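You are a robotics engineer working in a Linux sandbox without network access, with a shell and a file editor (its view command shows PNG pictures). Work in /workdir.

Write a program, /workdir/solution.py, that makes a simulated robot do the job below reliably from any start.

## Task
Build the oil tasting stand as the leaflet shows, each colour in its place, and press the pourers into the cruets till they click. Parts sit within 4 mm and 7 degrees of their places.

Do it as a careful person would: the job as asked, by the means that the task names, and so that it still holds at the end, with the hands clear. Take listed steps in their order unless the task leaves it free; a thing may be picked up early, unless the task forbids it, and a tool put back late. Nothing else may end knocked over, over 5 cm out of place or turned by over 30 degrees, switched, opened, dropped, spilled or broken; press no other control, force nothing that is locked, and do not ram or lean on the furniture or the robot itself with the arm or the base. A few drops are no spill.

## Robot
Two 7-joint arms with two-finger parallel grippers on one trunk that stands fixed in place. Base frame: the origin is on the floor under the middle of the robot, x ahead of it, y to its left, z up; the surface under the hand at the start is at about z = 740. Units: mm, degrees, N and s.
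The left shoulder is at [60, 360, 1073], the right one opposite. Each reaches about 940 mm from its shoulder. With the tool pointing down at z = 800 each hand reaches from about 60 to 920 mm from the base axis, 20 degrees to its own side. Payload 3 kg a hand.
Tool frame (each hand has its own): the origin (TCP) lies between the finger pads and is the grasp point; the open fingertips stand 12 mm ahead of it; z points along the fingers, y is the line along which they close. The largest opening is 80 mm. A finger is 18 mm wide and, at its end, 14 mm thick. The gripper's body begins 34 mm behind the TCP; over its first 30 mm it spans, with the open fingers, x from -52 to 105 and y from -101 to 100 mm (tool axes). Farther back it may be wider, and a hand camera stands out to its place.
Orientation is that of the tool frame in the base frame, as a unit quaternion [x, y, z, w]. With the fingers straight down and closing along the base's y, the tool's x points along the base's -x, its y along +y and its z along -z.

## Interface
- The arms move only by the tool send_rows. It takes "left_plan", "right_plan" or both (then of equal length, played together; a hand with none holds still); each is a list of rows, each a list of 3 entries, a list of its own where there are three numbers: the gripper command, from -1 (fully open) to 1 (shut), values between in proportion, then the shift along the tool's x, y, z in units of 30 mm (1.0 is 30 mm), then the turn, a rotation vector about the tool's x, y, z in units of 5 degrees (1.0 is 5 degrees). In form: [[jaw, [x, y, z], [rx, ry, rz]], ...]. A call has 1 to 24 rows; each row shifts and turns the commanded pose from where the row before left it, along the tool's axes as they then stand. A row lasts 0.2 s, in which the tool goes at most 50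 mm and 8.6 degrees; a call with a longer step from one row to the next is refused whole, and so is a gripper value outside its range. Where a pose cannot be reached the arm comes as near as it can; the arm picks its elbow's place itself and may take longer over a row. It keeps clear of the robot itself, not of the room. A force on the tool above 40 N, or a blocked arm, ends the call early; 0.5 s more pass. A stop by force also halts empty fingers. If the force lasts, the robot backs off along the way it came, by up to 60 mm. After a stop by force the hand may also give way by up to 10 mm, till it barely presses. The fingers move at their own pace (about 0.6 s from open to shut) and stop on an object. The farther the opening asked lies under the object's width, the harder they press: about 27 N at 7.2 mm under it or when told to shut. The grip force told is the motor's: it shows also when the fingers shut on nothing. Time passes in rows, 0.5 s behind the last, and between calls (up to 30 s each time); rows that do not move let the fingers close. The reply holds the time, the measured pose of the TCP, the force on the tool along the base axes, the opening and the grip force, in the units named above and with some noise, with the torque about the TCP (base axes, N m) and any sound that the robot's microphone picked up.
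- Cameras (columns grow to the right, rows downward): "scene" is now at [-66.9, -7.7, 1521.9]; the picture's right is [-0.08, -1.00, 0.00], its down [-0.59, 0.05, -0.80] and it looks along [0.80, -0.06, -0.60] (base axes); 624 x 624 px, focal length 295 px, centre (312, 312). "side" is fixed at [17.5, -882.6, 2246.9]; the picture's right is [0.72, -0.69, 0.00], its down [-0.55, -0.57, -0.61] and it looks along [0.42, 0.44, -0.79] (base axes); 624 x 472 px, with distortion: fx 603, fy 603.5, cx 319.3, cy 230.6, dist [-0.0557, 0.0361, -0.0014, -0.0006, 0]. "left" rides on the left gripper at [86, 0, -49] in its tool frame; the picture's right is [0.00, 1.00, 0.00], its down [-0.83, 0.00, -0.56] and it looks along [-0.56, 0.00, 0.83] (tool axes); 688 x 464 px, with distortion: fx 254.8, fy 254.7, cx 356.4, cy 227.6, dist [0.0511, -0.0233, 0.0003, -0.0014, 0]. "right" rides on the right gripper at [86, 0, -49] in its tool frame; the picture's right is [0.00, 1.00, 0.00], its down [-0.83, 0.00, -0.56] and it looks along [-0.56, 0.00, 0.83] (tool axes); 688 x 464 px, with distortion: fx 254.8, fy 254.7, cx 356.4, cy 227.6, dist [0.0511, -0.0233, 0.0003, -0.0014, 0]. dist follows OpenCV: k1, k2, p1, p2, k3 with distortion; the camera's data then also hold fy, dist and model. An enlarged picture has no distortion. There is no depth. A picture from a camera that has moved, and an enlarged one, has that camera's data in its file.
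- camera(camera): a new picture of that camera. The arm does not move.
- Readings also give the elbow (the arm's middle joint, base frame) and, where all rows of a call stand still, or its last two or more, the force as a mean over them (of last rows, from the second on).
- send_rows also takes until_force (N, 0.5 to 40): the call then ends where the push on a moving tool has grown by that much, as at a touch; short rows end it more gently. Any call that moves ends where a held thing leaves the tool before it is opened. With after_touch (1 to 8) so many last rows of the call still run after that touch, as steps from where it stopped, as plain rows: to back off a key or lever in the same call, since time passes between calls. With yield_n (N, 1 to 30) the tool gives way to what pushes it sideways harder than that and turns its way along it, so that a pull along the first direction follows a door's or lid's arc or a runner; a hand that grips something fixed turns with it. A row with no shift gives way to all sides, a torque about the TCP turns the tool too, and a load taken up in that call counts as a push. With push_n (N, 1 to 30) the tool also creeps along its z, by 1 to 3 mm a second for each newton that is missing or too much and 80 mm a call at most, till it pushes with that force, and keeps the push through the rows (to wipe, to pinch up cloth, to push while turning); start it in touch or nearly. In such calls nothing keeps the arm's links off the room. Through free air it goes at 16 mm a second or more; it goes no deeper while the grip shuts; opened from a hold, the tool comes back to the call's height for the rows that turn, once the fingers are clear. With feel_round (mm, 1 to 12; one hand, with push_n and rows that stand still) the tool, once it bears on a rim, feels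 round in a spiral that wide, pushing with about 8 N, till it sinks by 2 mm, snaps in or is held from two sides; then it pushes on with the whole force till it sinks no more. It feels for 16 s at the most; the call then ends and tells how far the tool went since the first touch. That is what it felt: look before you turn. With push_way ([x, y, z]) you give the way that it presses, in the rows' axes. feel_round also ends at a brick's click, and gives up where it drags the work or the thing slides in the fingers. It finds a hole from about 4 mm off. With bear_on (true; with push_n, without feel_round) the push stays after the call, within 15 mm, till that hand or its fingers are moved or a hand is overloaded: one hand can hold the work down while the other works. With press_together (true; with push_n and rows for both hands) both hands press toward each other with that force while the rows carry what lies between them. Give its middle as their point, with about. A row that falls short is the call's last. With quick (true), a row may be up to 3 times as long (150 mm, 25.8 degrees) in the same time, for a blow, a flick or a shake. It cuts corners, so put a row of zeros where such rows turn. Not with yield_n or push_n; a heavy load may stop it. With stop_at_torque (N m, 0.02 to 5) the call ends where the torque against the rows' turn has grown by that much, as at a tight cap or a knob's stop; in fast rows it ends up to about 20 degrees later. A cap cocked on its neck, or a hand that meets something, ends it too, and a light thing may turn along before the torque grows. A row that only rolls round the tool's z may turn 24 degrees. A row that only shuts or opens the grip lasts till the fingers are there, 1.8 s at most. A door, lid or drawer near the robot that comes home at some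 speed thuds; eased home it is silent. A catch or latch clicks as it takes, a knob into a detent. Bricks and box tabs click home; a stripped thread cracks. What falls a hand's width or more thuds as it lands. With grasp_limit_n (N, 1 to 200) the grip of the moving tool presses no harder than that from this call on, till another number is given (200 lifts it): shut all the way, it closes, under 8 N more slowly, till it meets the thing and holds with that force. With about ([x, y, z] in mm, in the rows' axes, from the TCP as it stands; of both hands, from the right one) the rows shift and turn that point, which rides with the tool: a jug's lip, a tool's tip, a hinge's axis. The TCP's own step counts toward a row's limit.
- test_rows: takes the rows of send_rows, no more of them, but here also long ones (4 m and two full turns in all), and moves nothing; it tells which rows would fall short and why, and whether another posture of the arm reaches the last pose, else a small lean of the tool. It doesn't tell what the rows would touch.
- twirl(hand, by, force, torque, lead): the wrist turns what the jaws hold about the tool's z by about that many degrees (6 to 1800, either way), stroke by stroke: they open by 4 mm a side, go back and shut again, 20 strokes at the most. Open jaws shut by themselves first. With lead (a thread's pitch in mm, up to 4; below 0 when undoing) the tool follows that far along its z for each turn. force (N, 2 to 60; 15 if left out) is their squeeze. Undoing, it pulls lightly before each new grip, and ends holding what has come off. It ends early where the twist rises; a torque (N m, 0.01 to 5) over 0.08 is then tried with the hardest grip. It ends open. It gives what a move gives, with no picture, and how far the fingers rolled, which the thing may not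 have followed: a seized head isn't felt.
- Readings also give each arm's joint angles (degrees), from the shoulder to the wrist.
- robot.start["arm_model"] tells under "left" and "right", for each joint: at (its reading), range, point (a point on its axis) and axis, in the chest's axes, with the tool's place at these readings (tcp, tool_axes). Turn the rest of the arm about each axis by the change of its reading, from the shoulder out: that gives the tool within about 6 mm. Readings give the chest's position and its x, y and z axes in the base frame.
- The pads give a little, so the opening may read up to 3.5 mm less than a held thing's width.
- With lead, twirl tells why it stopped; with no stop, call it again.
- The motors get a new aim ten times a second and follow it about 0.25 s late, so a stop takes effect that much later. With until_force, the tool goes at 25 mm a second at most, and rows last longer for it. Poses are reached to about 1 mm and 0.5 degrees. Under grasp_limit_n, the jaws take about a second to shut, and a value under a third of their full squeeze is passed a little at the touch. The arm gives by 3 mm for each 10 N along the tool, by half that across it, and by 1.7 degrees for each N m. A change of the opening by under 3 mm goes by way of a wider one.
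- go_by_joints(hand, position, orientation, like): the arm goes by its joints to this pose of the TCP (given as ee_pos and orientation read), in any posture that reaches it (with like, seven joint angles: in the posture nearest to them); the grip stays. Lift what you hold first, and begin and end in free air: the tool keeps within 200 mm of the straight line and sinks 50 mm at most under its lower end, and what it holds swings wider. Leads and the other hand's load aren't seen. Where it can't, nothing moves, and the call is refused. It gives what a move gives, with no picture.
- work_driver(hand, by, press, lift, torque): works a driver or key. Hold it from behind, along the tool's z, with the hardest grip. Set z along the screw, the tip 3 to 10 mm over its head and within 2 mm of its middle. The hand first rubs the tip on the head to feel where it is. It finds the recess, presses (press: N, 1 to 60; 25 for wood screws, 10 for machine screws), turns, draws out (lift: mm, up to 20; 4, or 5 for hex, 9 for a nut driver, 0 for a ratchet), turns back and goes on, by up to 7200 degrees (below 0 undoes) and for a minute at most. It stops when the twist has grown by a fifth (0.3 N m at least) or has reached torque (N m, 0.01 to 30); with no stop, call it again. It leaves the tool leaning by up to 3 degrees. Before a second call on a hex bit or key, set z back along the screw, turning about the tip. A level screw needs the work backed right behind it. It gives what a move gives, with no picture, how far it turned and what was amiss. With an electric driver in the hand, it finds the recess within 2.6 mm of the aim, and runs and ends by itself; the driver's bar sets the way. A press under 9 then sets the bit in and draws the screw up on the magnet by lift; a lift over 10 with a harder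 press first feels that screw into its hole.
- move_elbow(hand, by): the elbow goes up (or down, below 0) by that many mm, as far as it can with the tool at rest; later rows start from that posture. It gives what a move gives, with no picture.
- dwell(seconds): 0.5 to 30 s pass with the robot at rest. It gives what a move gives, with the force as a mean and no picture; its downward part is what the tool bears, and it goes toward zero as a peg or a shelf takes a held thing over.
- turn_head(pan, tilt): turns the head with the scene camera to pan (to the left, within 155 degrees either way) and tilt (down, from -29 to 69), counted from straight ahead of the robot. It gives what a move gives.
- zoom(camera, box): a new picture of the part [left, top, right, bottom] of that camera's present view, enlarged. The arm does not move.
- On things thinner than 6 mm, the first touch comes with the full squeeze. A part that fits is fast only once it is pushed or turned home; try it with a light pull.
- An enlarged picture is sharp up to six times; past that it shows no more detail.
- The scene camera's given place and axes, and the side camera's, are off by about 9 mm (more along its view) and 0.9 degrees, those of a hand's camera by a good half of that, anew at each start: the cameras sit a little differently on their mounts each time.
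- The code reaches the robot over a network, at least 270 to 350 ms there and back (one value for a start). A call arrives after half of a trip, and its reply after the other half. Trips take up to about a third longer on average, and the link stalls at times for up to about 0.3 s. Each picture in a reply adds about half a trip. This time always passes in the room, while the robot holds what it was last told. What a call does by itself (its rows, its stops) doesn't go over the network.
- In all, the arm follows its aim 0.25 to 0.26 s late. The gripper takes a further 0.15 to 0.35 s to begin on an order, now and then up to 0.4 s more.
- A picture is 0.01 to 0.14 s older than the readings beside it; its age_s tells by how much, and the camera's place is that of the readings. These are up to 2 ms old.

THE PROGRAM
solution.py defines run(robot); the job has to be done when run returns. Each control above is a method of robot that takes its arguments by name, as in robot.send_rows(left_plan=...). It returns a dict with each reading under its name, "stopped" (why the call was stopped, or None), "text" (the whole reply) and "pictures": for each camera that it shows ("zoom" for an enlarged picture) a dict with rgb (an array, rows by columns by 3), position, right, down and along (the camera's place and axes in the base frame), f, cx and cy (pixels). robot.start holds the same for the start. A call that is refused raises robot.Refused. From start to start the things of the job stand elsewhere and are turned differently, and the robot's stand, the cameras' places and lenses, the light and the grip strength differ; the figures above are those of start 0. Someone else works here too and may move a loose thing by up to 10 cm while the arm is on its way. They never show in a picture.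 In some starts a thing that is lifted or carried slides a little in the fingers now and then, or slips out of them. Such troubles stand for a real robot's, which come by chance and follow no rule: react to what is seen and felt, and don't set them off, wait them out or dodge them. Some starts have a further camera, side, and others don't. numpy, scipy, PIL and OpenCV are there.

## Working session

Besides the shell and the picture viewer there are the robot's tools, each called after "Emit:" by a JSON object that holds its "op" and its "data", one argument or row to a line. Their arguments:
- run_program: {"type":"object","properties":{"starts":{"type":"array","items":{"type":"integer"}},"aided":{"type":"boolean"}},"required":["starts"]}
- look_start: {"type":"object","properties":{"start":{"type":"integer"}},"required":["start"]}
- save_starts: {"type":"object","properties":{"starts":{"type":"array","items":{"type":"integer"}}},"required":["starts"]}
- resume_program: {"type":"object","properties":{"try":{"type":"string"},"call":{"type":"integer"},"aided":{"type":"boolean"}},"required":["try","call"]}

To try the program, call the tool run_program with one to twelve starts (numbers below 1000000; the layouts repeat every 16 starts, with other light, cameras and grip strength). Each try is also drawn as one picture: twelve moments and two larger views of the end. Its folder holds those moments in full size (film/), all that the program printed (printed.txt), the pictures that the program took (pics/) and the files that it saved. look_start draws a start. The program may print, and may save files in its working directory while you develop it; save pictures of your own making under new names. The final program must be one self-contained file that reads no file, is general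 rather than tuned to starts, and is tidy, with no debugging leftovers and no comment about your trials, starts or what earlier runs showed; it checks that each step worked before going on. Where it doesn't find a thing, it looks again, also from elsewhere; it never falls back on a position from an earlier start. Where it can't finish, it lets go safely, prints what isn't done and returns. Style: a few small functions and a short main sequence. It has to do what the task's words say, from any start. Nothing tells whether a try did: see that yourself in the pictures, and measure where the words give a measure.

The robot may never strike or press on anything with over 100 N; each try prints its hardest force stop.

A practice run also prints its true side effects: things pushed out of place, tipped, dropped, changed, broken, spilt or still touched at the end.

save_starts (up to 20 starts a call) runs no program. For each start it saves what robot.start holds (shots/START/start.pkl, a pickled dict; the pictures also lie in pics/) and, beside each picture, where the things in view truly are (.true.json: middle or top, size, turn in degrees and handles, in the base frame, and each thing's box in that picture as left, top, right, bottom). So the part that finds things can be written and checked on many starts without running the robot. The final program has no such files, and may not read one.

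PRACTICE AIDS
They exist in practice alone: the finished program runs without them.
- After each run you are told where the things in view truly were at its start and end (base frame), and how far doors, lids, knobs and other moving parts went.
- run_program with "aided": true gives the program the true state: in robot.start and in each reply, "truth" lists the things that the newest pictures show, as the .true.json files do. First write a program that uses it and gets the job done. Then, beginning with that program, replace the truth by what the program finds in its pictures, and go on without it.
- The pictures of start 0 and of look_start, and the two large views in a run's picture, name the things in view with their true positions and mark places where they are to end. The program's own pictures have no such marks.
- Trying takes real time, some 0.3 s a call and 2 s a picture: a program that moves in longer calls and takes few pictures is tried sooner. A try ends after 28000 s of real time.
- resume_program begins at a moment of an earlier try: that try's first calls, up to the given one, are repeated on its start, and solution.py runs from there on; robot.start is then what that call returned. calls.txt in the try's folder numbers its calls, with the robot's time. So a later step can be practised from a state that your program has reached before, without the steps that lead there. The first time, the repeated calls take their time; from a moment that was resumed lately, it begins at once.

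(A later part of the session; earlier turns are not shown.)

View /workdir/v/a.png

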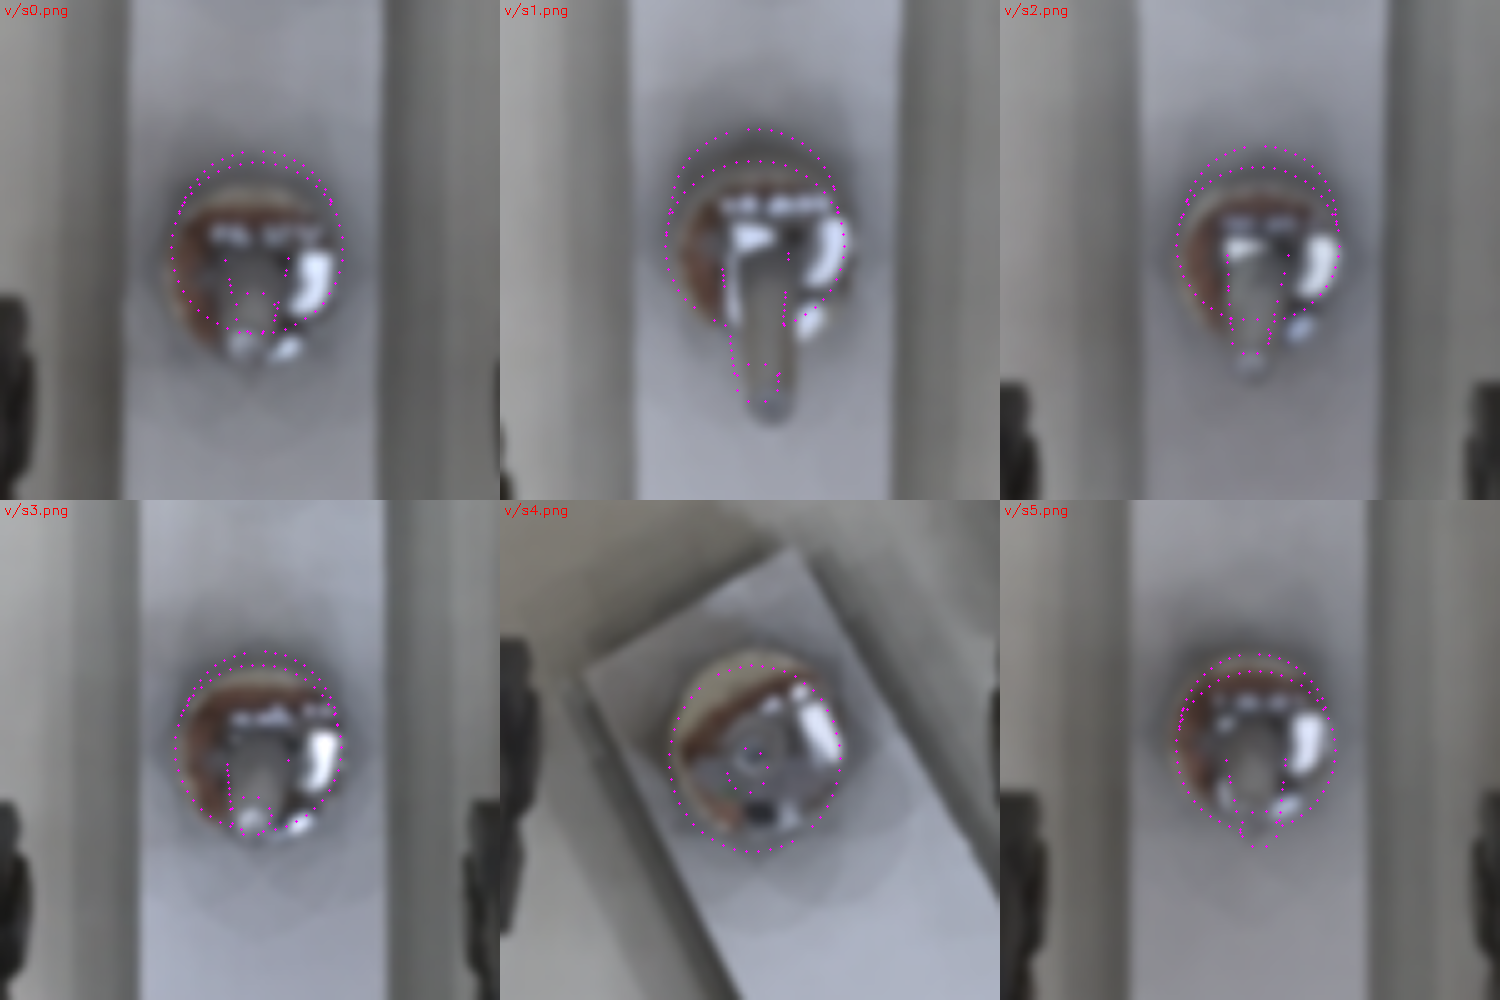

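```bash
cd /workdir; export OMP_NUM_THREADS=1 OPENBLAS_NUM_THREADS=1; cat dev/t_hold.py; python3 dev/notes.py "
import collections
S=collections.defaultdict(list)
for n in [(16,s) for s in range(400,412)]+[(15,s) for s in (300,301,302,304,306,307)]:
  for e in notes(n):
    if e['tag']=='hold':
        t=true_of(n,e)
        if not t: continue
        err=(e['pose']-tpose(t))[:3,3]; nom=(tpose(t)-e['expected'])[:3,3]
        if n[0]==16: S[e['name'].split()[-1]].append(np.r_[err,e['value'][0]])
        if n[0]==16 and (np.abs(err).max()>2.5 or np.abs(nom).max()>3 or t['tilt']>2): print(n[1],e['call'],e['name'],'q%.2f'%e['value'][0],'true-nominal',f(nom),'tilt',t['tilt'],'err',f(err),'lean%.1f'%lean(e['pose']))
for k,v in S.items(): print(k,len(v),f(np.median(v,0),2),f(1.5*np.median(np.abs(v-np.median(v,0)),0),2),f(np.min(v,0)[3],2))
"
```

```text
from notes import *
# in-hand estimate against the truth, less the error of the host estimate (so: the aiming error)
R={}
for s in map(int,sys.argv[2:]):
    n=(int(sys.argv[1]),s); N=notes(n)
    for e in N:
        if e['tag']=='hold' and true_of(n,e):
            t=true_of(n,e); k=e['name'].split()[-1]; c=np.array(t['centre']); h={'tile':20,'dish':15,'post':42.5,'rail':5,'cruet':57.5,'sign':110}[k]
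            fit,pred=(apply(p,np.array([0,0,h]))-c for p in(e['pose'],e['expected']))
            R.setdefault(k,[]).append((fit,pred))
            if abs(fit[2])>1.9 or abs(pred[2])>1.9 or t['tilt']>1 or np.abs(fit[:2]).max()>2.6: print(s,e['call'],e['name'],f(e['value'],2),'fit',f(fit),'pred',f(pred),'tilt',t['tilt'],f'{lean(e["pose"]):.0f}','wide',e['more'][0])
for k,v in R.items(): v=np.array(v); print(k,len(v),'fit med',np.median(v[:,0],0).round(1),'sd',v[:,0].std(0).round(1),'pred med',np.median(v[:,1],0).round(1),v[:,1].std(0).round(1))
400 74 green tile q0.78 true-nominal (-0.7 -0.8 -5.1) tilt 0 err (0.7 0.3 1.2) lean0.9
405 245 oak rail q0.61 true-nominal (3.3 0.0 -0.3) tilt 1 err (1.0 0.2 0.8) lean1.0
406 80 green tile q0.80 true-nominal (-0.6 -0.5 -5.0) tilt 0 err (0.8 0.3 0.1) lean0.2
406 423 slate sign q0.47 true-nominal (-0.7 -0.8 -21.3) tilt 0 err (0.6 1.4 20.9) lean0.3
406 431 slate sign q0.50 true-nominal (-1.4 -0.5 -21.4) tilt 1 err (0.4 -4.9 2.4) lean1.8
406 433 slate sign q0.61 true-nominal (-0.1 1.4 -4.3) tilt 3 err (0.4 -1.5 4.4) lean0.3
406 441 slate sign q0.44 true-nominal (-3.6 2.6 -4.9) tilt 4 err (3.0 -5.3 -2.9) lean0.5
406 443 slate sign q0.52 true-nominal (-3.0 4.5 1.7) tilt 4 err (1.2 -2.9 -2.1) lean0.4
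406 451 slate sign q0.59 true-nominal (-0.9 4.6 3.3) tilt 4 err (0.6 -4.0 -3.1) lean0.3
406 460 slate sign q0.58 true-nominal (-2.5 5.7 1.7) tilt 5 err (0.7 -1.0 -1.3) lean1.4
406 488 slate sign q0.62 true-nominal (0.4 -1.6 6.1) tilt 0 err (-0.1 2.3 -5.4) lean0.4
406 497 slate sign q0.61 true-nominal (-0.1 -1.3 7.1) tilt 0 err (0.5 2.1 -6.6) lean0.2
406 506 slate sign q0.62 true-nominal (-1.5 -2.7 6.6) tilt 0 err (1.3 1.8 -6.2) lean0.5
407 101 yellow tile q0.78 true-nominal (-0.0 -0.1 -4.8) tilt 0 err (0.6 -0.0 2.4) lean0.4
407 201 oak post q0.43 true-nominal (2.0 -0.9 -24.2) tilt 1 err (-5.9 -0.4 5.8) lean3.8
407 203 oak post q0.56 true-nominal (2.4 0.8 -5.6) tilt 1 err (-1.0 -0.3 -1.0) lean1.7
407 325 green cruet q0.54 true-nominal (2.0 -1.0 -1.3) tilt 0 err (-2.7 0.6 1.4) lean0.7
408 259 oak post q0.62 true-nominal (0.1 0.2 -0.0) tilt 1 err (0.1 -0.2 -3.5) lean0.2
411 122 yellow tile q0.76 true-nominal (-0.2 -0.3 -6.7) tilt 1 err (0.1 0.4 2.1) lean1.0
411 253 oak rail q0.54 true-nominal (1.7 -0.4 -14.8) tilt 2 err (0.0 1.6 14.5) lean2.3
tile 51 (0.72 0.10 0.72 0.83) (0.86 0.48 0.78 0.02) (0.75)
dish 50 (-0.42 -0.09 0.49 0.83) (0.84 0.62 0.66 0.02) (0.71)
post 32 (-0.23 -0.19 -0.05 0.64) (0.69 0.46 1.00 0.05) (0.43)
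rail 12 (0.02 0.16 1.52 0.73) (0.64 0.61 0.78 0.03) (0.54)
cruet 48 (-0.57 0.54 1.27 0.57) (1.13 0.85 0.61 0.04) (0.49)
sign 20 (0.37 0.18 -0.60 0.61) (0.86 1.85 2.65 0.03) (0.44)
```

```bash
cd /workdir && ls && wc -l src/*.py && cat build.sh && cat src/a_geometry.py src/c_plan.py
```

```text
__pycache__
ba0.pkl
ba0.py
ba1.py
build.sh
colours.py
dev
dims.py
explib.py
lg.py
meas.py
montage.py
pics
plantest.py
runs
shots
showlog.py
solution.py
src
start0
v
  350 src/a_geometry.py
   32 src/b0_camera.py
  307 src/b1_view.py
  107 src/c_plan.py
   95 src/d_arm.py
  224 src/e_bench.py
  357 src/f_job.py
 1472 total
#!/bin/sh
# dev build: program plus recorder; with an argument, also the drop hook
cd /workdir && cat src/*.py > solution.py
if [ -n "$1" ]; then printf '\n%s\n' "$1" >> solution.py; cat dev/drop.py >> solution.py; fi
cat dev/record.py >> solution.py && python3 -m py_compile solution.py && wc -l solution.py
"""Builds the oil tasting stand in the order of its leaflet. Lengths in mm, angles in degrees."""
import contextlib
import functools
import itertools
from collections import namedtuple
from dataclasses import dataclass

import cv2
import numpy as np
from scipy.optimize import least_squares
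from scipy.spatial import ConvexHull
from scipy.spatial.distance import cdist
from scipy.spatial.transform import Rotation


class Trouble(Exception):
    """A step went wrong; the text says how."""


# ---------------------------------------------------------------- poses (4 x 4 matrices)

def shift(x=0.0, y=0.0, z=0.0):
    pose = np.eye(4)
    pose[:3, 3] = x, y, z
    return pose


def turn(x=0.0, y=0.0, z=0.0):
    pose = np.eye(4)
    pose[:3, :3] = cv2.Rodrigues(np.radians([x, y, z], dtype=float))[0]
    return pose


def nudge(six):
    return shift(*six[:3]) @ turn(*six[3:])


def inv(pose):
    return np.linalg.inv(pose)


def apply(pose, points):
    return points @ pose[:3, :3].T + pose[:3, 3]


def rotvec(pose):
    return Rotation.from_matrix(pose[:3, :3]).as_rotvec(degrees=True)


def heading(pose):
    """Which way a pose faces, told by its y axis, which stays level when it tips over."""
    return np.degrees(np.arctan2(-pose[0, 1], pose[1, 1]))


def lean(pose):
    return np.degrees(np.arccos(np.clip(pose[2, 2], -1, 1)))


def fallen(pose):
    return lean(pose) > 1


def wrap(angle, period=360):
    return (angle + period / 2) % period - period / 2


def distance(a, b):
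    return np.linalg.norm(a[:3, 3] - b[:3, 3])


def angle(a, b):
    return np.linalg.norm(rotvec(inv(a) @ b))


def at_height(pose, z):
    return shift(z=z - pose[2, 3]) @ pose


def between(a, b, step):
    """Evenly spaced poses from a (left out) to b."""
    spin = rotvec(inv(a) @ b)
    count = int(np.ceil(max(distance(a, b) / step, angle(a, b) / 7.5, 1)))
    return [shift(*(b - a)[:3, 3] * t) @ a @ turn(*spin * t) for t in np.arange(1, count + 1) / count]


def attitude(azimuth, pitch):
    """Fingers down, then pitched toward the azimuth; the camera rides on the far side."""
    return turn(z=azimuth) @ turn(y=-pitch) @ turn(x=180)


# ---------------------------------------------------------------- shapes
# A solid is convex: a stack of level rings. A thing's origin is the middle of its foot,
# with x pointing away from the person who faces it.

def circle(radius, z, x=0.0, y=0.0):
    a = np.linspace(0, 2 * np.pi, 48, endpoint=False)
    return np.c_[x + radius * np.cos(a), y + radius * np.sin(a), np.full(len(a), z)]


def oblong(depth, width, z, x=0.0, y=0.0, bevel=0.01):
    a, b = depth / 2, width / 2
    half = [(a, bevel - b), (a, b - bevel), (a - bevel, b), (bevel - a, b)]
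    return np.array([(x + s * u, y + s * v, z) for s in (1, -1) for u, v in half])


def turned(*profile, x=0.0):
    return np.array([circle(radius, z, x) for radius, z in profile])


def block(depth, width, low, high, bevel=0.01, x=0.0, y=0.0):
    return np.array([oblong(depth, width, z, x, y, bevel) for z in (low, high)])


def resample(ring, step):
    """Points at even steps round a closed polygon, and the side that each lies on."""
    sides = np.roll(ring, -1, 0) - ring
    lengths = np.linalg.norm(sides, axis=1)
    ends = np.cumsum(lengths)
    count = max(int(ends[-1] / step), 1)
    at = (np.arange(count) + 0.5) * ends[-1] / count
    side = np.minimum(np.searchsorted(ends, at), len(ring) - 1)
    share = 1 - (ends[side] - at) / np.maximum(lengths[side], 1e-9)
    return side, share


def on_ring(ring, side, share):
    return ring[side] + share[:, None] * (ring[(side + 1) % len(ring)] - ring[side])


def unit(vectors):
    return vectors / np.maximum(np.linalg.norm(vectors, axis=-1, keepdims=True), 1e-9)


def corners_of(boxes):
    picks = np.array(list(itertools.product((0, 1), repeat=3)))
    return np.where(picks, boxes[:, None, 1], boxes[:, None, 0]).reshape(-1, 3)


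def box_distances(boxes, points):
    """How far each point lies from the nearest of the boxes; below 0 inside."""
    beyond = np.maximum(boxes[:, None, 0] - points, points - boxes[:, None, 1])
    return (np.linalg.norm(np.maximum(beyond, 0), axis=2) + np.minimum(beyond.max(2), 0)).min(0)


def edges_of(solid, step):
    """Points along a solid's edges, each with the edge's direction and the normals of its two faces."""
    along, rising = np.roll(solid, -1, 1) - solid, solid[1:] - solid[:-1]
    cap = np.broadcast_to((0.0, 0.0, 1.0), solid[:1].shape)
    faces = np.concatenate([-cap, unit(np.cross(along[1:] + along[:-1], rising)), cap])
    rows = []
    for level, ring in enumerate(solid):
        side, share = resample(ring, step)
        rows.append(np.stack([on_ring(ring, side, share), along[level, side], *faces[level:level + 2, side]], 1))
    for level, up in enumerate(rising):
        count = round(np.linalg.norm(up, axis=1).mean() / step)
        rows += [np.stack([solid[level] + up * (k + 0.5) / count, up, faces[level + 1],
                           np.roll(faces[level + 1], 1, 0)], 1) for k in range(count)]
    return np.concatenate(rows)


class Shape:
    """Solids, and the rims of the holes in their top faces."""

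    def __init__(self, solids, rims=(), step=2.0):
        self.corners = np.concatenate([solid.reshape(-1, 3) for solid in solids])
        self.height = self.corners[:, 2].max()
        self.boxes = np.array([(solid.min((0, 1)), solid.max((0, 1))) for solid in solids])
        self.hulls = [np.unique(ConvexHull(solid.reshape(-1, 3)).equations.round(3), axis=0) for solid in solids]
        self.edges = np.concatenate([edges_of(solid, step) for solid in solids]
                                    + [edges_of(rim[None], step) * [[1], [1], [0], [0]] for rim in rims])
        rings = [low + (high - low) * t for solid in solids for low, high in zip(solid, solid[1:])
                 for t in np.linspace(1, 0, int(np.abs(high - low).max() / 6) + 1, endpoint=False)]
        self.skin = np.concatenate([on_ring(ring, *resample(ring, 6)) for ring in rings])
        cloud = np.random.default_rng(0).uniform(self.corners.min(0), self.corners.max(0), (2000, 3))
        inside = np.any([(cloud @ hull[:, :3].T + hull[:, 3] < -2).all(1) for hull in self.hulls], axis=0)
        self.core, self.middle = cloud[inside][:40], (self.corners.min(0) + self.corners.max(0)) / 2

    def lowest(self, pose):
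        return (self.corners @ pose[2, :3]).min() + pose[2, 3]

    def resting(self, pose, level):
        """The pose, raised or lowered till the shape rests on the level."""
        return shift(z=level - self.lowest(pose)) @ pose

    def hides(self, eye, points, grown):
        """Which points this shape, grown by a margin, hides from the eye."""
        hidden = np.zeros(len(points), bool)
        for hull in self.hulls:
            start, end = hull[:, :3] @ eye + hull[:, 3] - grown, points @ hull[:, :3].T + hull[:, 3] - grown
            crossing = start / (start - end + 1e-12)
            enters, leaves = np.where(end < start, crossing, 0).max(1), np.where(end < start, 1, crossing).min(1)
            hidden |= np.maximum(enters, 0) < np.minimum(leaves, 1)
        return hidden

    def outline(self, eye):
        """The points on the edges that show to the eye, and the edges' directions."""
        points, along, one, other = self.edges.transpose(1, 0, 2)
        facing = [((eye - points) * normal).sum(1) >= 0 for normal in (one, other)]
        shown = np.flatnonzero((facing[0] != facing[1]) | (facing[0] & ((one * other).sum(1) < 0.75)))
        shown = shown[~self.hides(eye, points[shown], -0.3)]
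        return points[shown], unit(along[shown])


# ---------------------------------------------------------------- the kit

COLOURS = "yellow", "green", "red", "blue"
LANES = (102, 34, -34, -102)                # left to right, on the board
BOARD_TOP, SEAT_DEPTH = 24.0, 14.0
SEAT = BOARD_TOP - SEAT_DEPTH
BOARD_EDGE = BOARD_TOP - 1.5                # edges are bevelled; the shapes give them where they show
BOARD = Shape([block(188, 360, 2, BOARD_EDGE)],
              [oblong(7.2, 45.2, BOARD_EDGE, -80, y) for y in LANES]
              + [circle(24.9, BOARD_EDGE, -34, y) for y in LANES]
              + [oblong(25, 25, BOARD_EDGE, 36, y) for y in (156, -156)] + [oblong(14.8, 25, BOARD_EDGE, 79)], 4.0)
TILE = Shape([block(5.6, 42.8, 0, 39.3)])
DISH = Shape([turned((22.5, 0), (24, 1.5), (24, 28.2), (22.8, 28.7))], [circle(20.4, 28.7)])
POST = Shape([block(24, 24, 0, 63.6, 0.5), turned((4, 62), (4, 81), (2.8, 83), (1, 84))])
RAIL = Shape([block(57, 344, 0, 8.7)],
             [circle(23.3, 8.7, 0, y) for y in LANES] + [circle(4.8, 8.7, 0, y) for y in (156, -156)], 4.0)
CRUET = Shape([turned((20.7, 0), (21.7, 1), (21.7, 74), (19.3, 84), (9, 101)), turned((11.9, 88), (11.9, 113.3))],
              [circle(7.1, 113.3)])
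POURER = Shape([turned((6, -13), (6, 1)), turned((11.1, 0), (11.1, 12.3)), turned((4.4, 11), (2.1, 44))], step=1.5)
SIGN = Shape([block(14, 24, 0, 179, 0.8), block(8, 130, 177, 221)])
# The leaflet leans back; its origin is under the middle of the row of discs in its plan of the stand.
LEAFLET = Shape([np.array([oblong(4, 424, 0, -15, 101), oblong(4, 424, 264, 135, 101)])], step=50.0)
DISC_HEIGHT, DISC_SIZE, DISC_PITCH = 30.8, 17.0, 25.1

ANY_WAY, END_TO_END, UPRIGHT, LYING = range(-180, 180, 15), (90, -90), np.eye(4), turn(y=90)


@dataclass(eq=False)
class Grip:
    """A way to hold a part that stands, or that lies with its top ahead."""
    at: tuple                               # where the fingertips' lowest edge comes to
    width: float                            # the part's width there
    opening: float                          # the fingers' opening on their way to it
    azimuths: tuple = (0,)                  # the ways that the hand may face
    spins: tuple = (0,)                     # by how much the part may be turned about its axis when it is put
    pitches: tuple = range(0, 60, 5)
    cost: float = 0                         # how much is against this grip
    tip: float = 0                          # how far it tips the part to reach it
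    firm: bool = True                       # whether it will do for building the part in
    lying: bool = False

    @property
    def frame(self):
        """The frame, on the part, that the grip is given in."""
        return inv(LYING) if self.lying else UPRIGHT

    def hands(self, pitch):
        """The hand's poses on the part."""
        tips = 12 * np.cos(np.radians(pitch)) + 9 * abs(np.sin(np.radians(pitch)))
        return [self.frame @ shift(*self.at) @ shift(z=tips) @ attitude(azimuth, pitch) for azimuth in self.azimuths]


@dataclass(eq=False)
class Kind:
    """A kind of part."""
    name: str
    shape: Shape
    seats: list                             # its places on the board
    grips: list = ()
    falls: list = ()                        # the attitudes in which it may end when it drops
    rests: list = ()                        # those in which it may be set aside
    colour: str = None                      # None: that of its lane
    yaws: range = None                      # how it may be turned as it stands ready; None: it is round
    stands: float = 0                       # how high it stands ready
    rack: Shape = None                      # and in what
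    host: "Kind" = None                     # what takes it in at its seat
    entry: float = SEAT_DEPTH               # and how deep


def seats(x, ys, z):
    return [shift(x, y, z) for y in ys]


def attitudes(tilts, rolls=(0,), yaws=ANY_WAY):
    return [turn(z=yaw) @ turn(x=roll) @ turn(y=tilt) for tilt in tilts for roll in rolls for yaw in yaws]


def righting_grips(at, width, spins=(0,)):
    """Grips that stand a fallen part up again."""
    return [Grip(at, width, width + more, (0,), spins, (-30, -25, -20), cost, lying=True)
            for more, cost in ((18, 0), (8, 3))]


def shifting_grips(at, width, azimuths=(0, 180)):
    """Grips that move a fallen part as it lies."""
    return [Grip(at, width, width + more, azimuths, (0,), range(-30, 61, 15), cost, firm=False, lying=True)
            for more, cost in ((18, 0), (8, 3))]


LAID_DOWN = attitudes([90], yaws=ANY_WAY[::2])
BASE = Kind("board", BOARD, [UPRIGHT], colour="walnut", yaws=range(-21, 22, 3))
TILES = Kind("tile", TILE, seats(-80, LANES, SEAT),
             [Grip((0, 0, 19), 44, 58), Grip((0, 0, 26), 44, 54, cost=2), *righting_grips((34, 0, -4), 44),
              *shifting_grips((20, 0, -4), 44), *shifting_grips((20, 0, -4), 40, END_TO_END)],
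             attitudes((0, 15, 30, 50, 70, 90), (-25, 0, 25)), LAID_DOWN,
             yaws=range(-45, 46, 15), stands=5, rack=Shape([block(54, 58, -5, 12)]), host=BASE)
DISHES = Kind("dish", DISH, seats(-34, LANES, SEAT),
              [Grip((0, 0, 17), 47, 66, ANY_WAY, ANY_WAY), Grip((0, 0, 17), 47, 55, ANY_WAY, ANY_WAY, cost=3),
               *righting_grips((22, 0, -6), 47), *shifting_grips((14, 0, -6), 47),
               *shifting_grips((14, 0, -6), 30, END_TO_END)],
              [UPRIGHT, *attitudes((15, 30, 50, 70, 90))],
              [UPRIGHT, *attitudes([20], yaws=ANY_WAY[::2]), *LAID_DOWN], host=BASE)
POSTS = Kind("post", POST, seats(36, (156, -156), SEAT),
             [Grip((0, 0, 42), 24, 44, (0, 90, -90)), Grip((0, 0, 68), 8, 28, ANY_WAY, cost=2, firm=False),
              *righting_grips((50, 0, -6), 24, (0, 90, -90)), *shifting_grips((20, 0, -4), 24),
              *shifting_grips((50, 0, -4), 24), *shifting_grips((74, 0, -5), 8),
              *shifting_grips((32, 0, 5), 64, END_TO_END)],
             attitudes((0, 20, 45, 70, 90, 110), (-30, 0, 30)), attitudes([0], yaws=(0, 20, -20)) + LAID_DOWN,
             "oak", range(-45, 45, 10), host=BASE)
RAILS = Kind("rail", RAIL, seats(36, [0], SEAT + 65.5),
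             [Grip((0, 0, 2), 22, 44), Grip((0, -68, 2), 22, 44, cost=4)],
             attitudes(range(-30, 31, 15), range(-15, 16, 5), range(-20, 21, 4)), [],
             "oak", range(-16, 17, 2), 12, host=BASE, entry=20)
CRUETS = Kind("cruet", CRUET, seats(36, LANES, BOARD_TOP),
              [Grip((0, 0, 99), 24, 46, ANY_WAY, ANY_WAY), *righting_grips((102, 0, -6), 24, ANY_WAY),
               *shifting_grips((45, 0, -6), 43)],
              [UPRIGHT, *attitudes(range(15, 120, 15))], [UPRIGHT, *LAID_DOWN], host=RAILS, entry=60)
POURERS = Kind("pourer", POURER, seats(36, LANES, BOARD_TOP + 115),
               [Grip((0, 0, 3), 22, 40, ANY_WAY, ANY_WAY), *righting_grips((11, 0, -6), 22, ANY_WAY),
                *shifting_grips((6, 0, -5), 22, (0, 180, 30, -30, 150, -150)), *shifting_grips((25, 0, -4), 8),
                *shifting_grips((-11, 0, -4), 12), *shifting_grips((16, 0, -5), 58, END_TO_END)],
               [UPRIGHT, *attitudes((25, 50, 75, 90, 105))], LAID_DOWN,
               "steel", None, 18, Shape([block(36, 36, -18, -2)]), CRUETS, 13)
SIGNS = Kind("sign", SIGN, seats(79, [0], SEAT),
             [Grip((0, side * 10, 190), 8, 38, [side * 90], pitches=range(-25, 10, 5), cost=2 * tip, tip=tip)
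              for side in (1, -1) for tip in (0, 2, 3, 4)] + righting_grips((150, 0, -6), 24)
             + shifting_grips((140, 0, -6), 24),
             attitudes((0, 10, 80, 90, 100), yaws=range(0, 360, 8)), LAID_DOWN,
             "slate", range(-45, 46, 15), 5, Shape([block(44, 54, -5, 20)]), BASE)
STEPS = TILES, DISHES, POSTS, RAILS, CRUETS, POURERS, SIGNS


@dataclass(eq=False)
class Thing:
    """Something on the table. A part has a kind; once it is built in, it also has the number of its seat."""
    shape: Shape
    pose: np.ndarray = None
    colour: str = None
    kind: Kind = None
    seat: int = None
    last: np.ndarray = None                 # where it was before it went missing

    def lose(self):
        self.pose, self.last = None, self.pose

    def __str__(self):
        return f"{self.colour} {self.kind.name}"


# ---------------------------------------------------------------- room for the hand

HAND_BOXES = np.array([
    [(-22, -102, -50), (22, 102, -34)], [(-32, -104, -98), (32, 104, -50)],      # palm
    [(-52, -16, -82), (-28, 16, -40)], [(-48, -92, -160), (48, 92, -98)],        # its back, flange
    [(72, -15, -72), (105, 15, -34)], [(30, -7, -84), (75, 7, -58)]], float)     # camera, its stalk
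FINGER_BOXES = np.array([[(-9, 0, -7), (9, 14, 12)], [(-10, 8, -15), (10, 20, -7)],
                         [(-11, 6, -34), (11, 26.5, -15)]], float)
FINGER = Shape([block(*(high - low)[:2], low[2], high[2], y=(low + high)[1] / 2) for low, high in FINGER_BOXES])
PALM = Shape([block(44, 204, -50, -34)], step=50.0)
GROUND = np.array([[(-230, -900, -40), (600, 900, 2)], [(-95, -181, 0), (95, 181, 26)]], float)     # table, board
WRIST_BACK, WRIST_OFFSET, WRIST_RADIUS = 207.0, 88.0, 55.0
UPPER_ARM, FOREARM, ARM_LENGTH = 326.6, 392.8, 714.0
SIDESTEPS = (-70, 0), (-50, 60), (-50, -60), (0, 80), (0, -80)


def finger_boxes(gap):
    one = FINGER_BOXES + (0, gap / 2, 0)
    return np.concatenate([one, np.sort(one * (1, -1, 1), axis=1)])


def headroom(bench, pose, points):
    """How far the points, given in the frame of a pose, stay from the table and the board."""
    return box_distances(GROUND, apply(inv(bench.board.pose) @ pose, points)).min()


def wrist_balls(arm, pose):
    """Middles of the balls that the wrist may fill, in the tool's frame. It juts out roughly toward the elbow."""
    elbow, joint = arm.shoulder, np.array([(WRIST_OFFSET, y, -WRIST_BACK) for y in (0, -70, 70)])
    for _ in range(3):
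        x, y, _ = apply(inv(pose), elbow)
        jut = np.degrees(np.arctan2(y, x))
        span = apply(pose @ turn(z=jut), joint[0]) - arm.shoulder
        length = np.linalg.norm(span)
        lift = np.arcsin(span[2] / length) + np.arccos(
            np.clip((UPPER_ARM ** 2 + length ** 2 - FOREARM ** 2) / (2 * UPPER_ARM * length), -1, 1))
        elbow = arm.shoulder + UPPER_ARM * np.r_[np.cos(lift) * unit(span[:2]), np.sin(lift)]
    easing = np.clip((-45 - (wrap(arm.outward * jut + 45) - 45)) * 0.6, -50, 50) * arm.outward
    return np.concatenate([apply(turn(z=jut + swing), joint) for swing in (0, easing)] + [[(0, 0, -WRIST_BACK)]])


def clearance(bench, arm, poses, gap, obstacles):
    """The least distance of a hand at these poses, and of its load, from the ground and the obstacles' points."""
    boxes, least = np.concatenate([HAND_BOXES, finger_boxes(gap)]), 99.0
    for pose in poses:
        points, balls = apply(inv(pose), obstacles), wrist_balls(arm, pose)
        near = points[(np.abs(points - (25, 0, -70)) < (110, 135, 115)).all(1)]
        wrist = cdist(balls, points[points[:, 2] < -120]).min(initial=headroom(bench, pose, balls)) - WRIST_RADIUS
        least = box_distances(boxes, near).min(initial=min(least, wrist, headroom(bench, pose, corners_of(HAND_BOXES))))
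        if arm.load:
            least = min(least, headroom(bench, pose @ arm.hold, arm.load.shape.corners))
            least = box_distances(arm.load.shape.boxes, apply(inv(arm.hold), points)).min(initial=least)
        if least < 0:
            break
    return least


def roll(arm, pose):
    """How far a hand is turned, the way that its wrist goes farthest, from having its camera on the far side."""
    x, y = pose[:2, 3] - arm.shoulder[:2]
    return wrap(arm.outward * (heading(pose) + 180 - np.degrees(np.arctan2(y, x))) - 120) + 120


def strain(arm, pose):
    """How awkward a pose is for an arm; infinite where it is out of reach."""
    x, y, z = apply(inv(pose), arm.shoulder)
    stretch, rolled = np.hypot(np.hypot(x, y) - WRIST_OFFSET, z + WRIST_BACK), roll(arm, pose)
    if stretch > ARM_LENGTH or not -28 < rolled < 270:
        return np.inf
    outward = pose[:2, 3] - arm.shoulder[:2]
    forward = np.degrees(np.arcsin(pose[:2, 2] @ unit(outward)))
    cramped = max(forward - 25 - (np.linalg.norm(outward) - 480) / 10, 0)
    return max(stretch - 680, 0) / 8 + abs(rolled - 10) / 50 + max(-rolled - 10, rolled - 140, 0) / 20 + cramped / 8


def swing_round(arm, a, b):
    """The corner, if one is needed, that takes a hand from a to b the way round that its wrist allows."""
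    by = arm.outward * (roll(arm, b) - roll(arm, a))
    by += wrap(heading(b) - heading(a) - by)
    pitch = np.degrees(np.arcsin([a[2, 0], b[2, 0]])).mean()
    return [shift(*(a + b)[:3, 3] / 2) @ attitude(heading(a) + 180 + by / 2, pitch)] if abs(by) > 120 else []


def route(bench, arm, goal):
    """The corners of a free way to the goal: out of the tight place, across, and in again. A load is kept low."""
    def room(*corners):
        if any(strain(arm, corner) == np.inf for corner in corners[1:]):
            return -np.inf
        poses = sum((between(a, b, 15) for a, b in zip(corners, corners[1:])), [corners[0]])
        return clearance(bench, arm, poses, max(arm.opening, arm.gap), obstacles)

    def ways_out(end, z, sidesteps):
        top, needed = at_height(end, max(z, end[2, 3])), min(room(end) - 1, 10)
        ways = [[top]] + [[shift(*step) @ pose for pose in way] for step in sidesteps for way in ([top], [end, top])]
        return [way for way in ways if room(way[-1]) > 15 and room(end, *way) > needed][:3]

    obstacles = bench.obstacles(arm.load)
    heights = np.arange(min(arm.pose[2, 3], goal[2, 3]), bench.table + 420, 20)
    for sidesteps in ((), SIDESTEPS):
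        for z in sorted(heights, key=lambda z: z < bench.table + 150 and not arm.load):
            for out, back in itertools.product(ways_out(arm.pose, z, sidesteps), ways_out(goal, z, sidesteps)):
                middle = swing_round(arm, out[-1], back[-1])
                if room(out[-1], *middle, back[-1]) > 15:
                    return *out, *middle, *back[::-1], goal
    raise Trouble(f"the {arm.side} hand finds no free way")
```

```bash
cd /workdir && cat src/f_job.py
```

```text
# ---------------------------------------------------------------- choosing a grasp

# Where a part is to go (a seat on the board, or else a spot to wait on), the hand's pose on it,
# and by how much it is turned about its axis on the way.
Plan = namedtuple("Plan", "cost part seat spot arm grip hand spin")
LET_GO = 8.0                                # the fingers open this much wider to let go
EASY, DETOUR = 9.0, 6.0                     # what an easy plan costs at most; what setting a part aside adds


def way_off(part, pose, hand, frame=UPRIGHT):
    """The shift up the frame's z that takes the hand clear of a part at this pose."""
    top = ((apply(pose, part.shape.corners) - hand[:3, 3]) @ frame[:3, 2]).max()
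    return frame[:3, 2] * (top + (54 if fallen(pose) else 32))


def taking(part, pose, grip, hand):
    """The hand's pose on a part at this pose, and the shift by which it comes and goes."""
    take = pose @ turn(y=-grip.tip) @ hand
    return take, way_off(part, pose, take, pose @ grip.frame)


def putting(part, pose, hand):
    """The same for putting it there."""
    return pose @ hand, np.maximum(way_off(part, pose, pose @ hand), (0, 0, part.kind.entry + 10))


def neighbours(bench, part, pose):
    """The points of other things that may be in the hand's way at a part."""
    own_rack = part.kind.rack if bench.is_ready(part, pose) else None
    points = np.concatenate([apply(thing.pose, thing.shape.skin) for thing in bench.things(part)
                             if thing.shape is not own_rack])
    near = np.linalg.norm(points[:, :2] - pose[:2, 3], axis=1) < 380
    return points[near & (points[:, 2] > min(part.shape.lowest(pose), bench.table + BOARD_TOP) + 1)]


def awkwardness(bench, arm, pose, off, opening, obstacles):
    """How much is against the hand coming to a pose in a straight line, from this far off."""
    cost = max(strain(arm, pose), strain(arm, shift(*off) @ pose))
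    if cost == np.inf or headroom(bench, pose, corners_of(finger_boxes(opening))) < -5:
        return np.inf
    key = arm, opening, *pose.round(2).flat, *off.round()
    if key not in bench.rooms:
        way = [shift(*off * t) @ pose for t in np.linspace(0, 1, 4)]
        bench.rooms[key] = clearance(bench, arm, way, opening, obstacles)
    return cost + max(12 - bench.rooms[key], 0) ** 2 / 16 if bench.rooms[key] > 2 else np.inf


def plans(bench, part, start, seat=None, spot=None):
    """The ways to take a part from the start and put it in a seat, or down on a spot."""
    goal = bench.place(part.kind, seat) if spot is None else spot
    here, there = neighbours(bench, part, start), neighbours(bench, part, goal)
    grips = [grip for grip in part.kind.grips
             if lean(start @ grip.frame) < 50 and (grip.firm or (seat is None and grip.lying == fallen(goal)))]
    for arm, grip in itertools.product(bench.arms, grips):
        spins = (0,) if fallen(goal) else grip.spins
        for pitch in grip.pitches:
            takes = [(awkwardness(bench, arm, *taking(part, start, grip, hand), grip.opening, here), hand)
                     for hand in grip.hands(pitch)]
            takes = sorted((take for take in takes if take[0] < np.inf), key=lambda take: take[0])
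            for (cost, hand), spin in itertools.product(takes[:1] if len(spins) > 1 else takes, spins):
                cost += awkwardness(bench, arm, *putting(part, goal @ turn(z=spin), hand), grip.width + LET_GO, there)
                cost += grip.cost + abs(pitch - np.mean(grip.pitches)) / 20 + DETOUR * (seat is None)
                if cost < np.inf:
                    yield Plan(cost, part, seat, spot, arm, grip, hand, spin)


def target(bench, plan):
    return (bench.place(plan.part.kind, plan.seat) if plan.spot is None else plan.spot) @ turn(z=plan.spin)


def own_seats(bench, part):
    return [seat for seat in bench.free_seats(part.kind) if part.colour == (part.kind.colour or bench.colours[seat])]


def vacant_racks(bench, part):
    return [rack.pose for rack in bench.fixtures if rack.shape is part.kind.rack
            and all(distance(rack.pose, other.pose) > 20 for other in bench.loose(part.kind))]


def free_spots(bench, part):
    """Poses on clear places of the table in which a part could wait, the nearest first."""
    shape, (x, y) = part.shape, part.pose[:2, 3]
    places = itertools.product(np.arange(570, max(x, 720), 35), y + np.arange(-280, 281, 35))
    rests = [rest for rest in part.kind.rests if lean(rest) < lean(part.pose) + 45]
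    for place, rest in itertools.product(sorted(places, key=lambda at: np.hypot(at[0] - x, at[1] - y)), rests):
        spot = shape.resting(shift(*place - apply(rest, shape.middle)[:2]) @ rest, bench.table)
        skin = apply(spot, shape.skin[::5])
        if skin[:, 0].min() > 535 and abs(place[1]) < max(abs(y) + 1, 400) and bench.gaps(skin, part).min() > 16:
            yield spot


def detours(bench, part):
    """The ways to set a part aside, on the nearest spot from which it is easy to go on, or at least possible."""
    def onward(spot):
        goals = [(seat, None) for seat in own_seats(bench, part)] + [(None, rack) for rack in racks if fallen(spot)]
        return (plan.cost for goal in goals for plan in plans(bench, part, spot, *goal))

    if not any(plans(bench, part, part.pose, spot=part.pose)):
        return []
    racks = vacant_racks(bench, part)
    spots = racks + list(itertools.islice(free_spots(bench, part), 300 if fallen(part.pose) else 45))
    limits = [(EASY - 3, 18), (20, np.inf)] if fallen(part.pose) else [(EASY - 3, np.inf)]
    for (most_on, most_there), spot in itertools.product(limits, spots):
        if any(cost < most_on for cost in onward(spot)):
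            ways = [plan for plan in plans(bench, part, part.pose, spot=spot) if plan.cost < most_there]
            if ways:
                return ways
    return []


def options(bench, kind, parts):
    """The next moves for some parts. Seats are filled from right to left; a part that is hard to get at is set aside."""
    found = []
    for seat in bench.free_seats(kind):
        found += [plan for part in parts if seat in own_seats(bench, part)
                  for plan in plans(bench, part, part.pose, seat)]
        if any(plan.cost < EASY or fallen(plan.part.pose) for plan in found):
            return found
    return found + [plan for part in parts for plan in detours(bench, part)]


def in_reach(bench, plan):
    take, off = taking(plan.part, plan.part.pose, plan.grip, plan.hand)
    put, up = putting(plan.part, target(bench, plan), plan.hand)
    return plan.arm.reaches(shift(*off) @ take, take, shift(*off) @ take, shift(*up) @ put, put)


def choose(bench, kind):
    """The next move of a step; a part that has gone astray comes first."""
    bench.rooms = {}
    astray = [part for part in bench.loose(kind) if not bench.is_ready(part, part.pose)]
    found = sorted(options(bench, kind, astray) or options(bench, kind, bench.loose(kind)), key=lambda plan: plan.cost)
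    if not found:
        raise Trouble(f"no {kind.name} can be found and reached")
    return next((plan for plan in found[:12] if in_reach(bench, plan)), found[0])


# ---------------------------------------------------------------- taking a part

def is_gone(bench, view, part):
    """Whether a place where a part should plainly show holds nothing of its colour."""
    core = apply(part.pose, part.shape.core)
    shown = view.shows(core, bench.things(part))
    return shown.mean() > 0.5 and sample(view.mask(part.colour), view.project(core))[shown].mean() < 0.05


def vantage(bench, arm, pose):
    """A free pose at or over the given one from which the hand's camera looks straight down."""
    poses = [shift(*pose[:3, 3] + (0, 0, up)) @ attitude(heading(pose) + 180, 25) for up in range(0, 140, 20)]
    return next((one for one in poses
                 if strain(arm, one) < np.inf and clearance(bench, arm, [one], arm.opening, bench.obstacles()) > 15), pose)


def approach(bench, plan, wary):
    """Brings the open hand over the part and looks. Returns whether the plan still holds."""
    arm, part, expected = plan.arm, plan.part, plan.part.pose
    take, off = taking(part, part.pose, plan.grip, plan.hand)
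    arm.opening = plan.grip.opening
    travel(bench, arm, vantage(bench, arm, shift(*off) @ take) if plan.grip.lying else shift(*off) @ take)
    view = arm.camera.look()
    if not look_again(bench, [view], part):
        raise Trouble(f"the {part} is not where it was")
    for other in bench.loose() if wary else ():
        if other is not part and distance(other.pose, part.pose) < 220 and is_gone(bench, view, other):
            raise Trouble(f"the {other} is not where it was")
    return distance(part.pose, expected) < 5 and angle(part.pose, expected) < 10


def pick_up(bench, plan):
    arm, part = plan.arm, plan.part
    take, off = taking(part, part.pose, plan.grip, plan.hand)
    travel(bench, arm, shift(*off - 8 * unit(off)) @ take)
    arm.slide((take - arm.pose)[:3, 3], 5, until_force=6)
    LOG('down', part, 0, arm.pose, take)
    if distance(arm.pose, take) > (8 if fallen(part.pose) else 4):
        raise Trouble(f"the fingers met something on their way down to the {part}")
    arm.grip(SHUT)
    if abs(arm.gap - plan.grip.width) > 4:
        raise Trouble(f"the fingers did not close on the {part}")
    short = (inv(take) @ arm.pose)[:3, 3] * (1, 0, 1)
    arm.carry(part, arm.pose @ shift(*-short) @ inv(plan.hand))
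    arm.slide(off, 10)


# ---------------------------------------------------------------- putting it in

def check_hold(bench, arm, view):
    """Sees how the part lies in the fingers now: as before, slid down, or swung round."""
    part, pivot = arm.load, shift(*arm.pose[:3, 3]) @ turn(z=heading(arm.pose))
    swing, spin = min(120 / distance(arm.pose, part.pose), 2), 1.5 if part.kind.yaws else 0
    cases = [(part.pose, (2, 1, 1, swing / 3, swing, spin), 0),
             (shift(z=-5) @ part.pose, (2, 1, 3, swing / 3, swing, spin), 0.05),
             (shift(z=-2) @ part.pose, (5, 1, 10, 1, 15, spin), 0.12)]
    support, pose = likeliest(view, part.shape, cases, bench.things(part), pivot)
    LOG('hold', part, [support], pose, part.pose)
    if support < SEEN:
        raise Trouble(f"it cannot be seen how the {part} lies in the fingers")
    arm.carry(part, pose)


def check_host(bench, host, place, view):
    """Sees where the thing that is to take a part in stands now."""
    play = np.array((1, 1, 0, 0, 0, 0.25 if host.kind.yaws else 0))
    cases = [(host.pose, 2 * play, 0), (host.pose, 5 * play, 0.06)]
    support, pose = likeliest(view, host.shape, cases, bench.things(host), place)
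    LOG('host', host, support, pose @ inv(host.pose) @ place, place)
    if support < SEEN:
        raise Trouble(f"the {host} is not where it was")
    bench.note(host, pose)


def insert(arm, goal, entry, feel=2.5):
    """Lowers the load into its place, feeling for the opening if it meets the rim. Returns whether it went in."""
    def height():
        return arm.load.pose[2, 3] - goal[2, 3]

    arm.go(shift(z=entry + 7) @ goal @ inv(arm.hold))
    for above, gain in ((entry + 5, 1), (entry + 3, 0.6)):
        arm.slide((shift(z=above) @ goal - arm.load.pose)[:3, 3] * (gain, gain, 1), 5)
    LOG('aim', arm.load, 0, arm.load.pose, goal)
    arm.slide((0, 0, -height() - 5), 2, until_force=5)
    LOG('lowered', arm.load, 0, arm.load.pose, goal)
    if entry and height() > entry / 2:
        arm.press(7, 3, feel_round=feel)
        LOG('felt', arm.load, 0, arm.load.pose, goal)
    if 1.5 + entry / 30 < height() < entry - 3:
        arm.press(7, int(np.clip(height() / 2, 8, 24)), yield_n=1)
        LOG('yield', arm.load, 0, arm.load.pose, goal)
    return height() < max(5, entry / 4)


def clicked(arm):
    return arm.heard.rfind("snap") > arm.heard.rfind("pop")


def let_go(plan):
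    arm = plan.arm
    arm.grip(max(arm.gap, plan.grip.width) + LET_GO)
    arm.slide(way_off(plan.part, arm.pose @ inv(plan.hand), arm.pose), 15)


def set_down(bench, plan, spot):
    """Puts the load down on a spot or, where there is no way there, straight down."""
    arm, part, rack = plan.arm, plan.part, plan.part.kind.rack
    entry = rack.height - part.shape.lowest(UPRIGHT) if rack and bench.is_ready(part, spot) else 0
    try:
        travel(bench, arm, shift(z=entry + 20) @ spot @ inv(arm.hold))
        with contextlib.suppress(Trouble):
            check_hold(bench, arm, arm.camera.look(apply(part.pose, part.shape.corners), 45))
        insert(arm, spot, entry)
        part.pose = spot
    except Trouble:
        if arm.load:
            arm.slide((0, 0, bench.table - part.shape.lowest(part.pose)), 3, until_force=4)
        raise
    finally:
        let_go(plan)


def lower_in(bench, plan):
    """Holds the load over its seat, looks, and lowers it in; after a miss it looks again and feels more widely."""
    arm, part, kind = plan.arm, plan.part, plan.part.kind
    hover, feel = shift(z=kind.entry + 12), 2.5
    for _ in range(7):
        travel(bench, arm, hover @ target(bench, plan) @ inv(arm.hold))
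        view = arm.camera.look(apply(part.pose, part.shape.corners), 45)
        check_hold(bench, arm, view)
        check_host(bench, bench.host(kind, plan.seat), target(bench, plan), view)
        goal = target(bench, plan)
        if distance(part.pose, hover @ goal) < 5 and angle(part.pose, goal) < 4:
            if insert(arm, goal, kind.entry, feel):
                return
            arm.slide((0, 0, (hover @ goal - part.pose)[2, 3]), 10)
            feel = 5
    raise Trouble(f"the {part} does not go in")


def put_in(bench, plan):
    """Builds the load in, lets go, and checks that it sits in its place."""
    arm, part, kind = plan.arm, plan.part, plan.part.kind
    arm.heard = ""
    lower_in(bench, plan)
    goal = target(bench, plan)
    for force in (10, 18) if kind is POURERS else ():
        if not clicked(arm):
            arm.press(force, 8, yield_n=1)
            LOG('pressed', arm.load, force, arm.load.pose, goal)
    let_go(plan)
    view = arm.camera.look(apply(part.pose, part.shape.corners), 25)
    support, part.pose = likeliest(view, part.shape, [(goal, (4, 4, 0, 0, 0, 1 if kind.yaws else 0), 0)],
                                   bench.things(part))
    LOG('after', part, support, part.pose, goal, arm.heard)
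    if support < SEEN or distance(part.pose, goal) > 7:
        raise Trouble(f"the {part} does not sit in its place")
    if kind is POURERS and not clicked(arm):
        raise Trouble(f"the {part} has not clicked")
    part.seat = plan.seat


def move(bench, plan):
    """Carries a plan out. Whatever happens, the hand ends empty and clear of the part."""
    origin = plan.part.pose
    try:
        pick_up(bench, plan)
        if plan.spot is None:
            put_in(bench, plan)
        else:
            set_down(bench, plan, target(bench, plan))
    except Trouble:
        if plan.arm.load:
            set_down(bench, plan, origin)
        else:
            let_go(plan)
        raise


def build(bench, kind):
    """One step of the leaflet: puts in all parts of a kind. After a trouble it looks round afresh."""
    bench.step, troubles = kind, 0
    for _ in range(len(kind.seats) + 20):
        plan = None
        try:
            plan = choose(bench, kind)
            LOG('plan', plan.part, plan.cost, plan.part.pose, plan.spot, plan.arm.side, kind.grips.index(plan.grip), rotvec(plan.hand @ turn(x=180)).round(), plan.spin)
            if approach(bench, plan, wary=troubles < 2):
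                move(bench, plan)
        except Trouble as trouble:
            print(f"Trouble: {trouble}.")
            LOG('trouble', None, 0, None, None, str(trouble))
            troubles += 1 if plan else 3
            if troubles > 5:
                break
            survey(bench)
            if not bench.loose(kind):
                break
        if not bench.free_seats(kind):
            return
    raise Trouble(f"the {kind.name} step cannot be finished")


def run(robot):
    bench = Bench(robot)
    try:
        get_ready(bench)
        survey(bench)
        for kind in STEPS:
            build(bench, kind)
    except (Trouble, robot.Refused) as trouble:
        print(f"Giving up: {trouble}.")
    try:
        park(bench, bench.arms)
    except (Trouble, robot.Refused) as trouble:
        print(f"The hands stay where they are: {trouble}.")
    left = ", ".join(str(part) for part in bench.parts if part.seat is None)
    print(f"Not done: {left}." if left else "The stand is built.")
```

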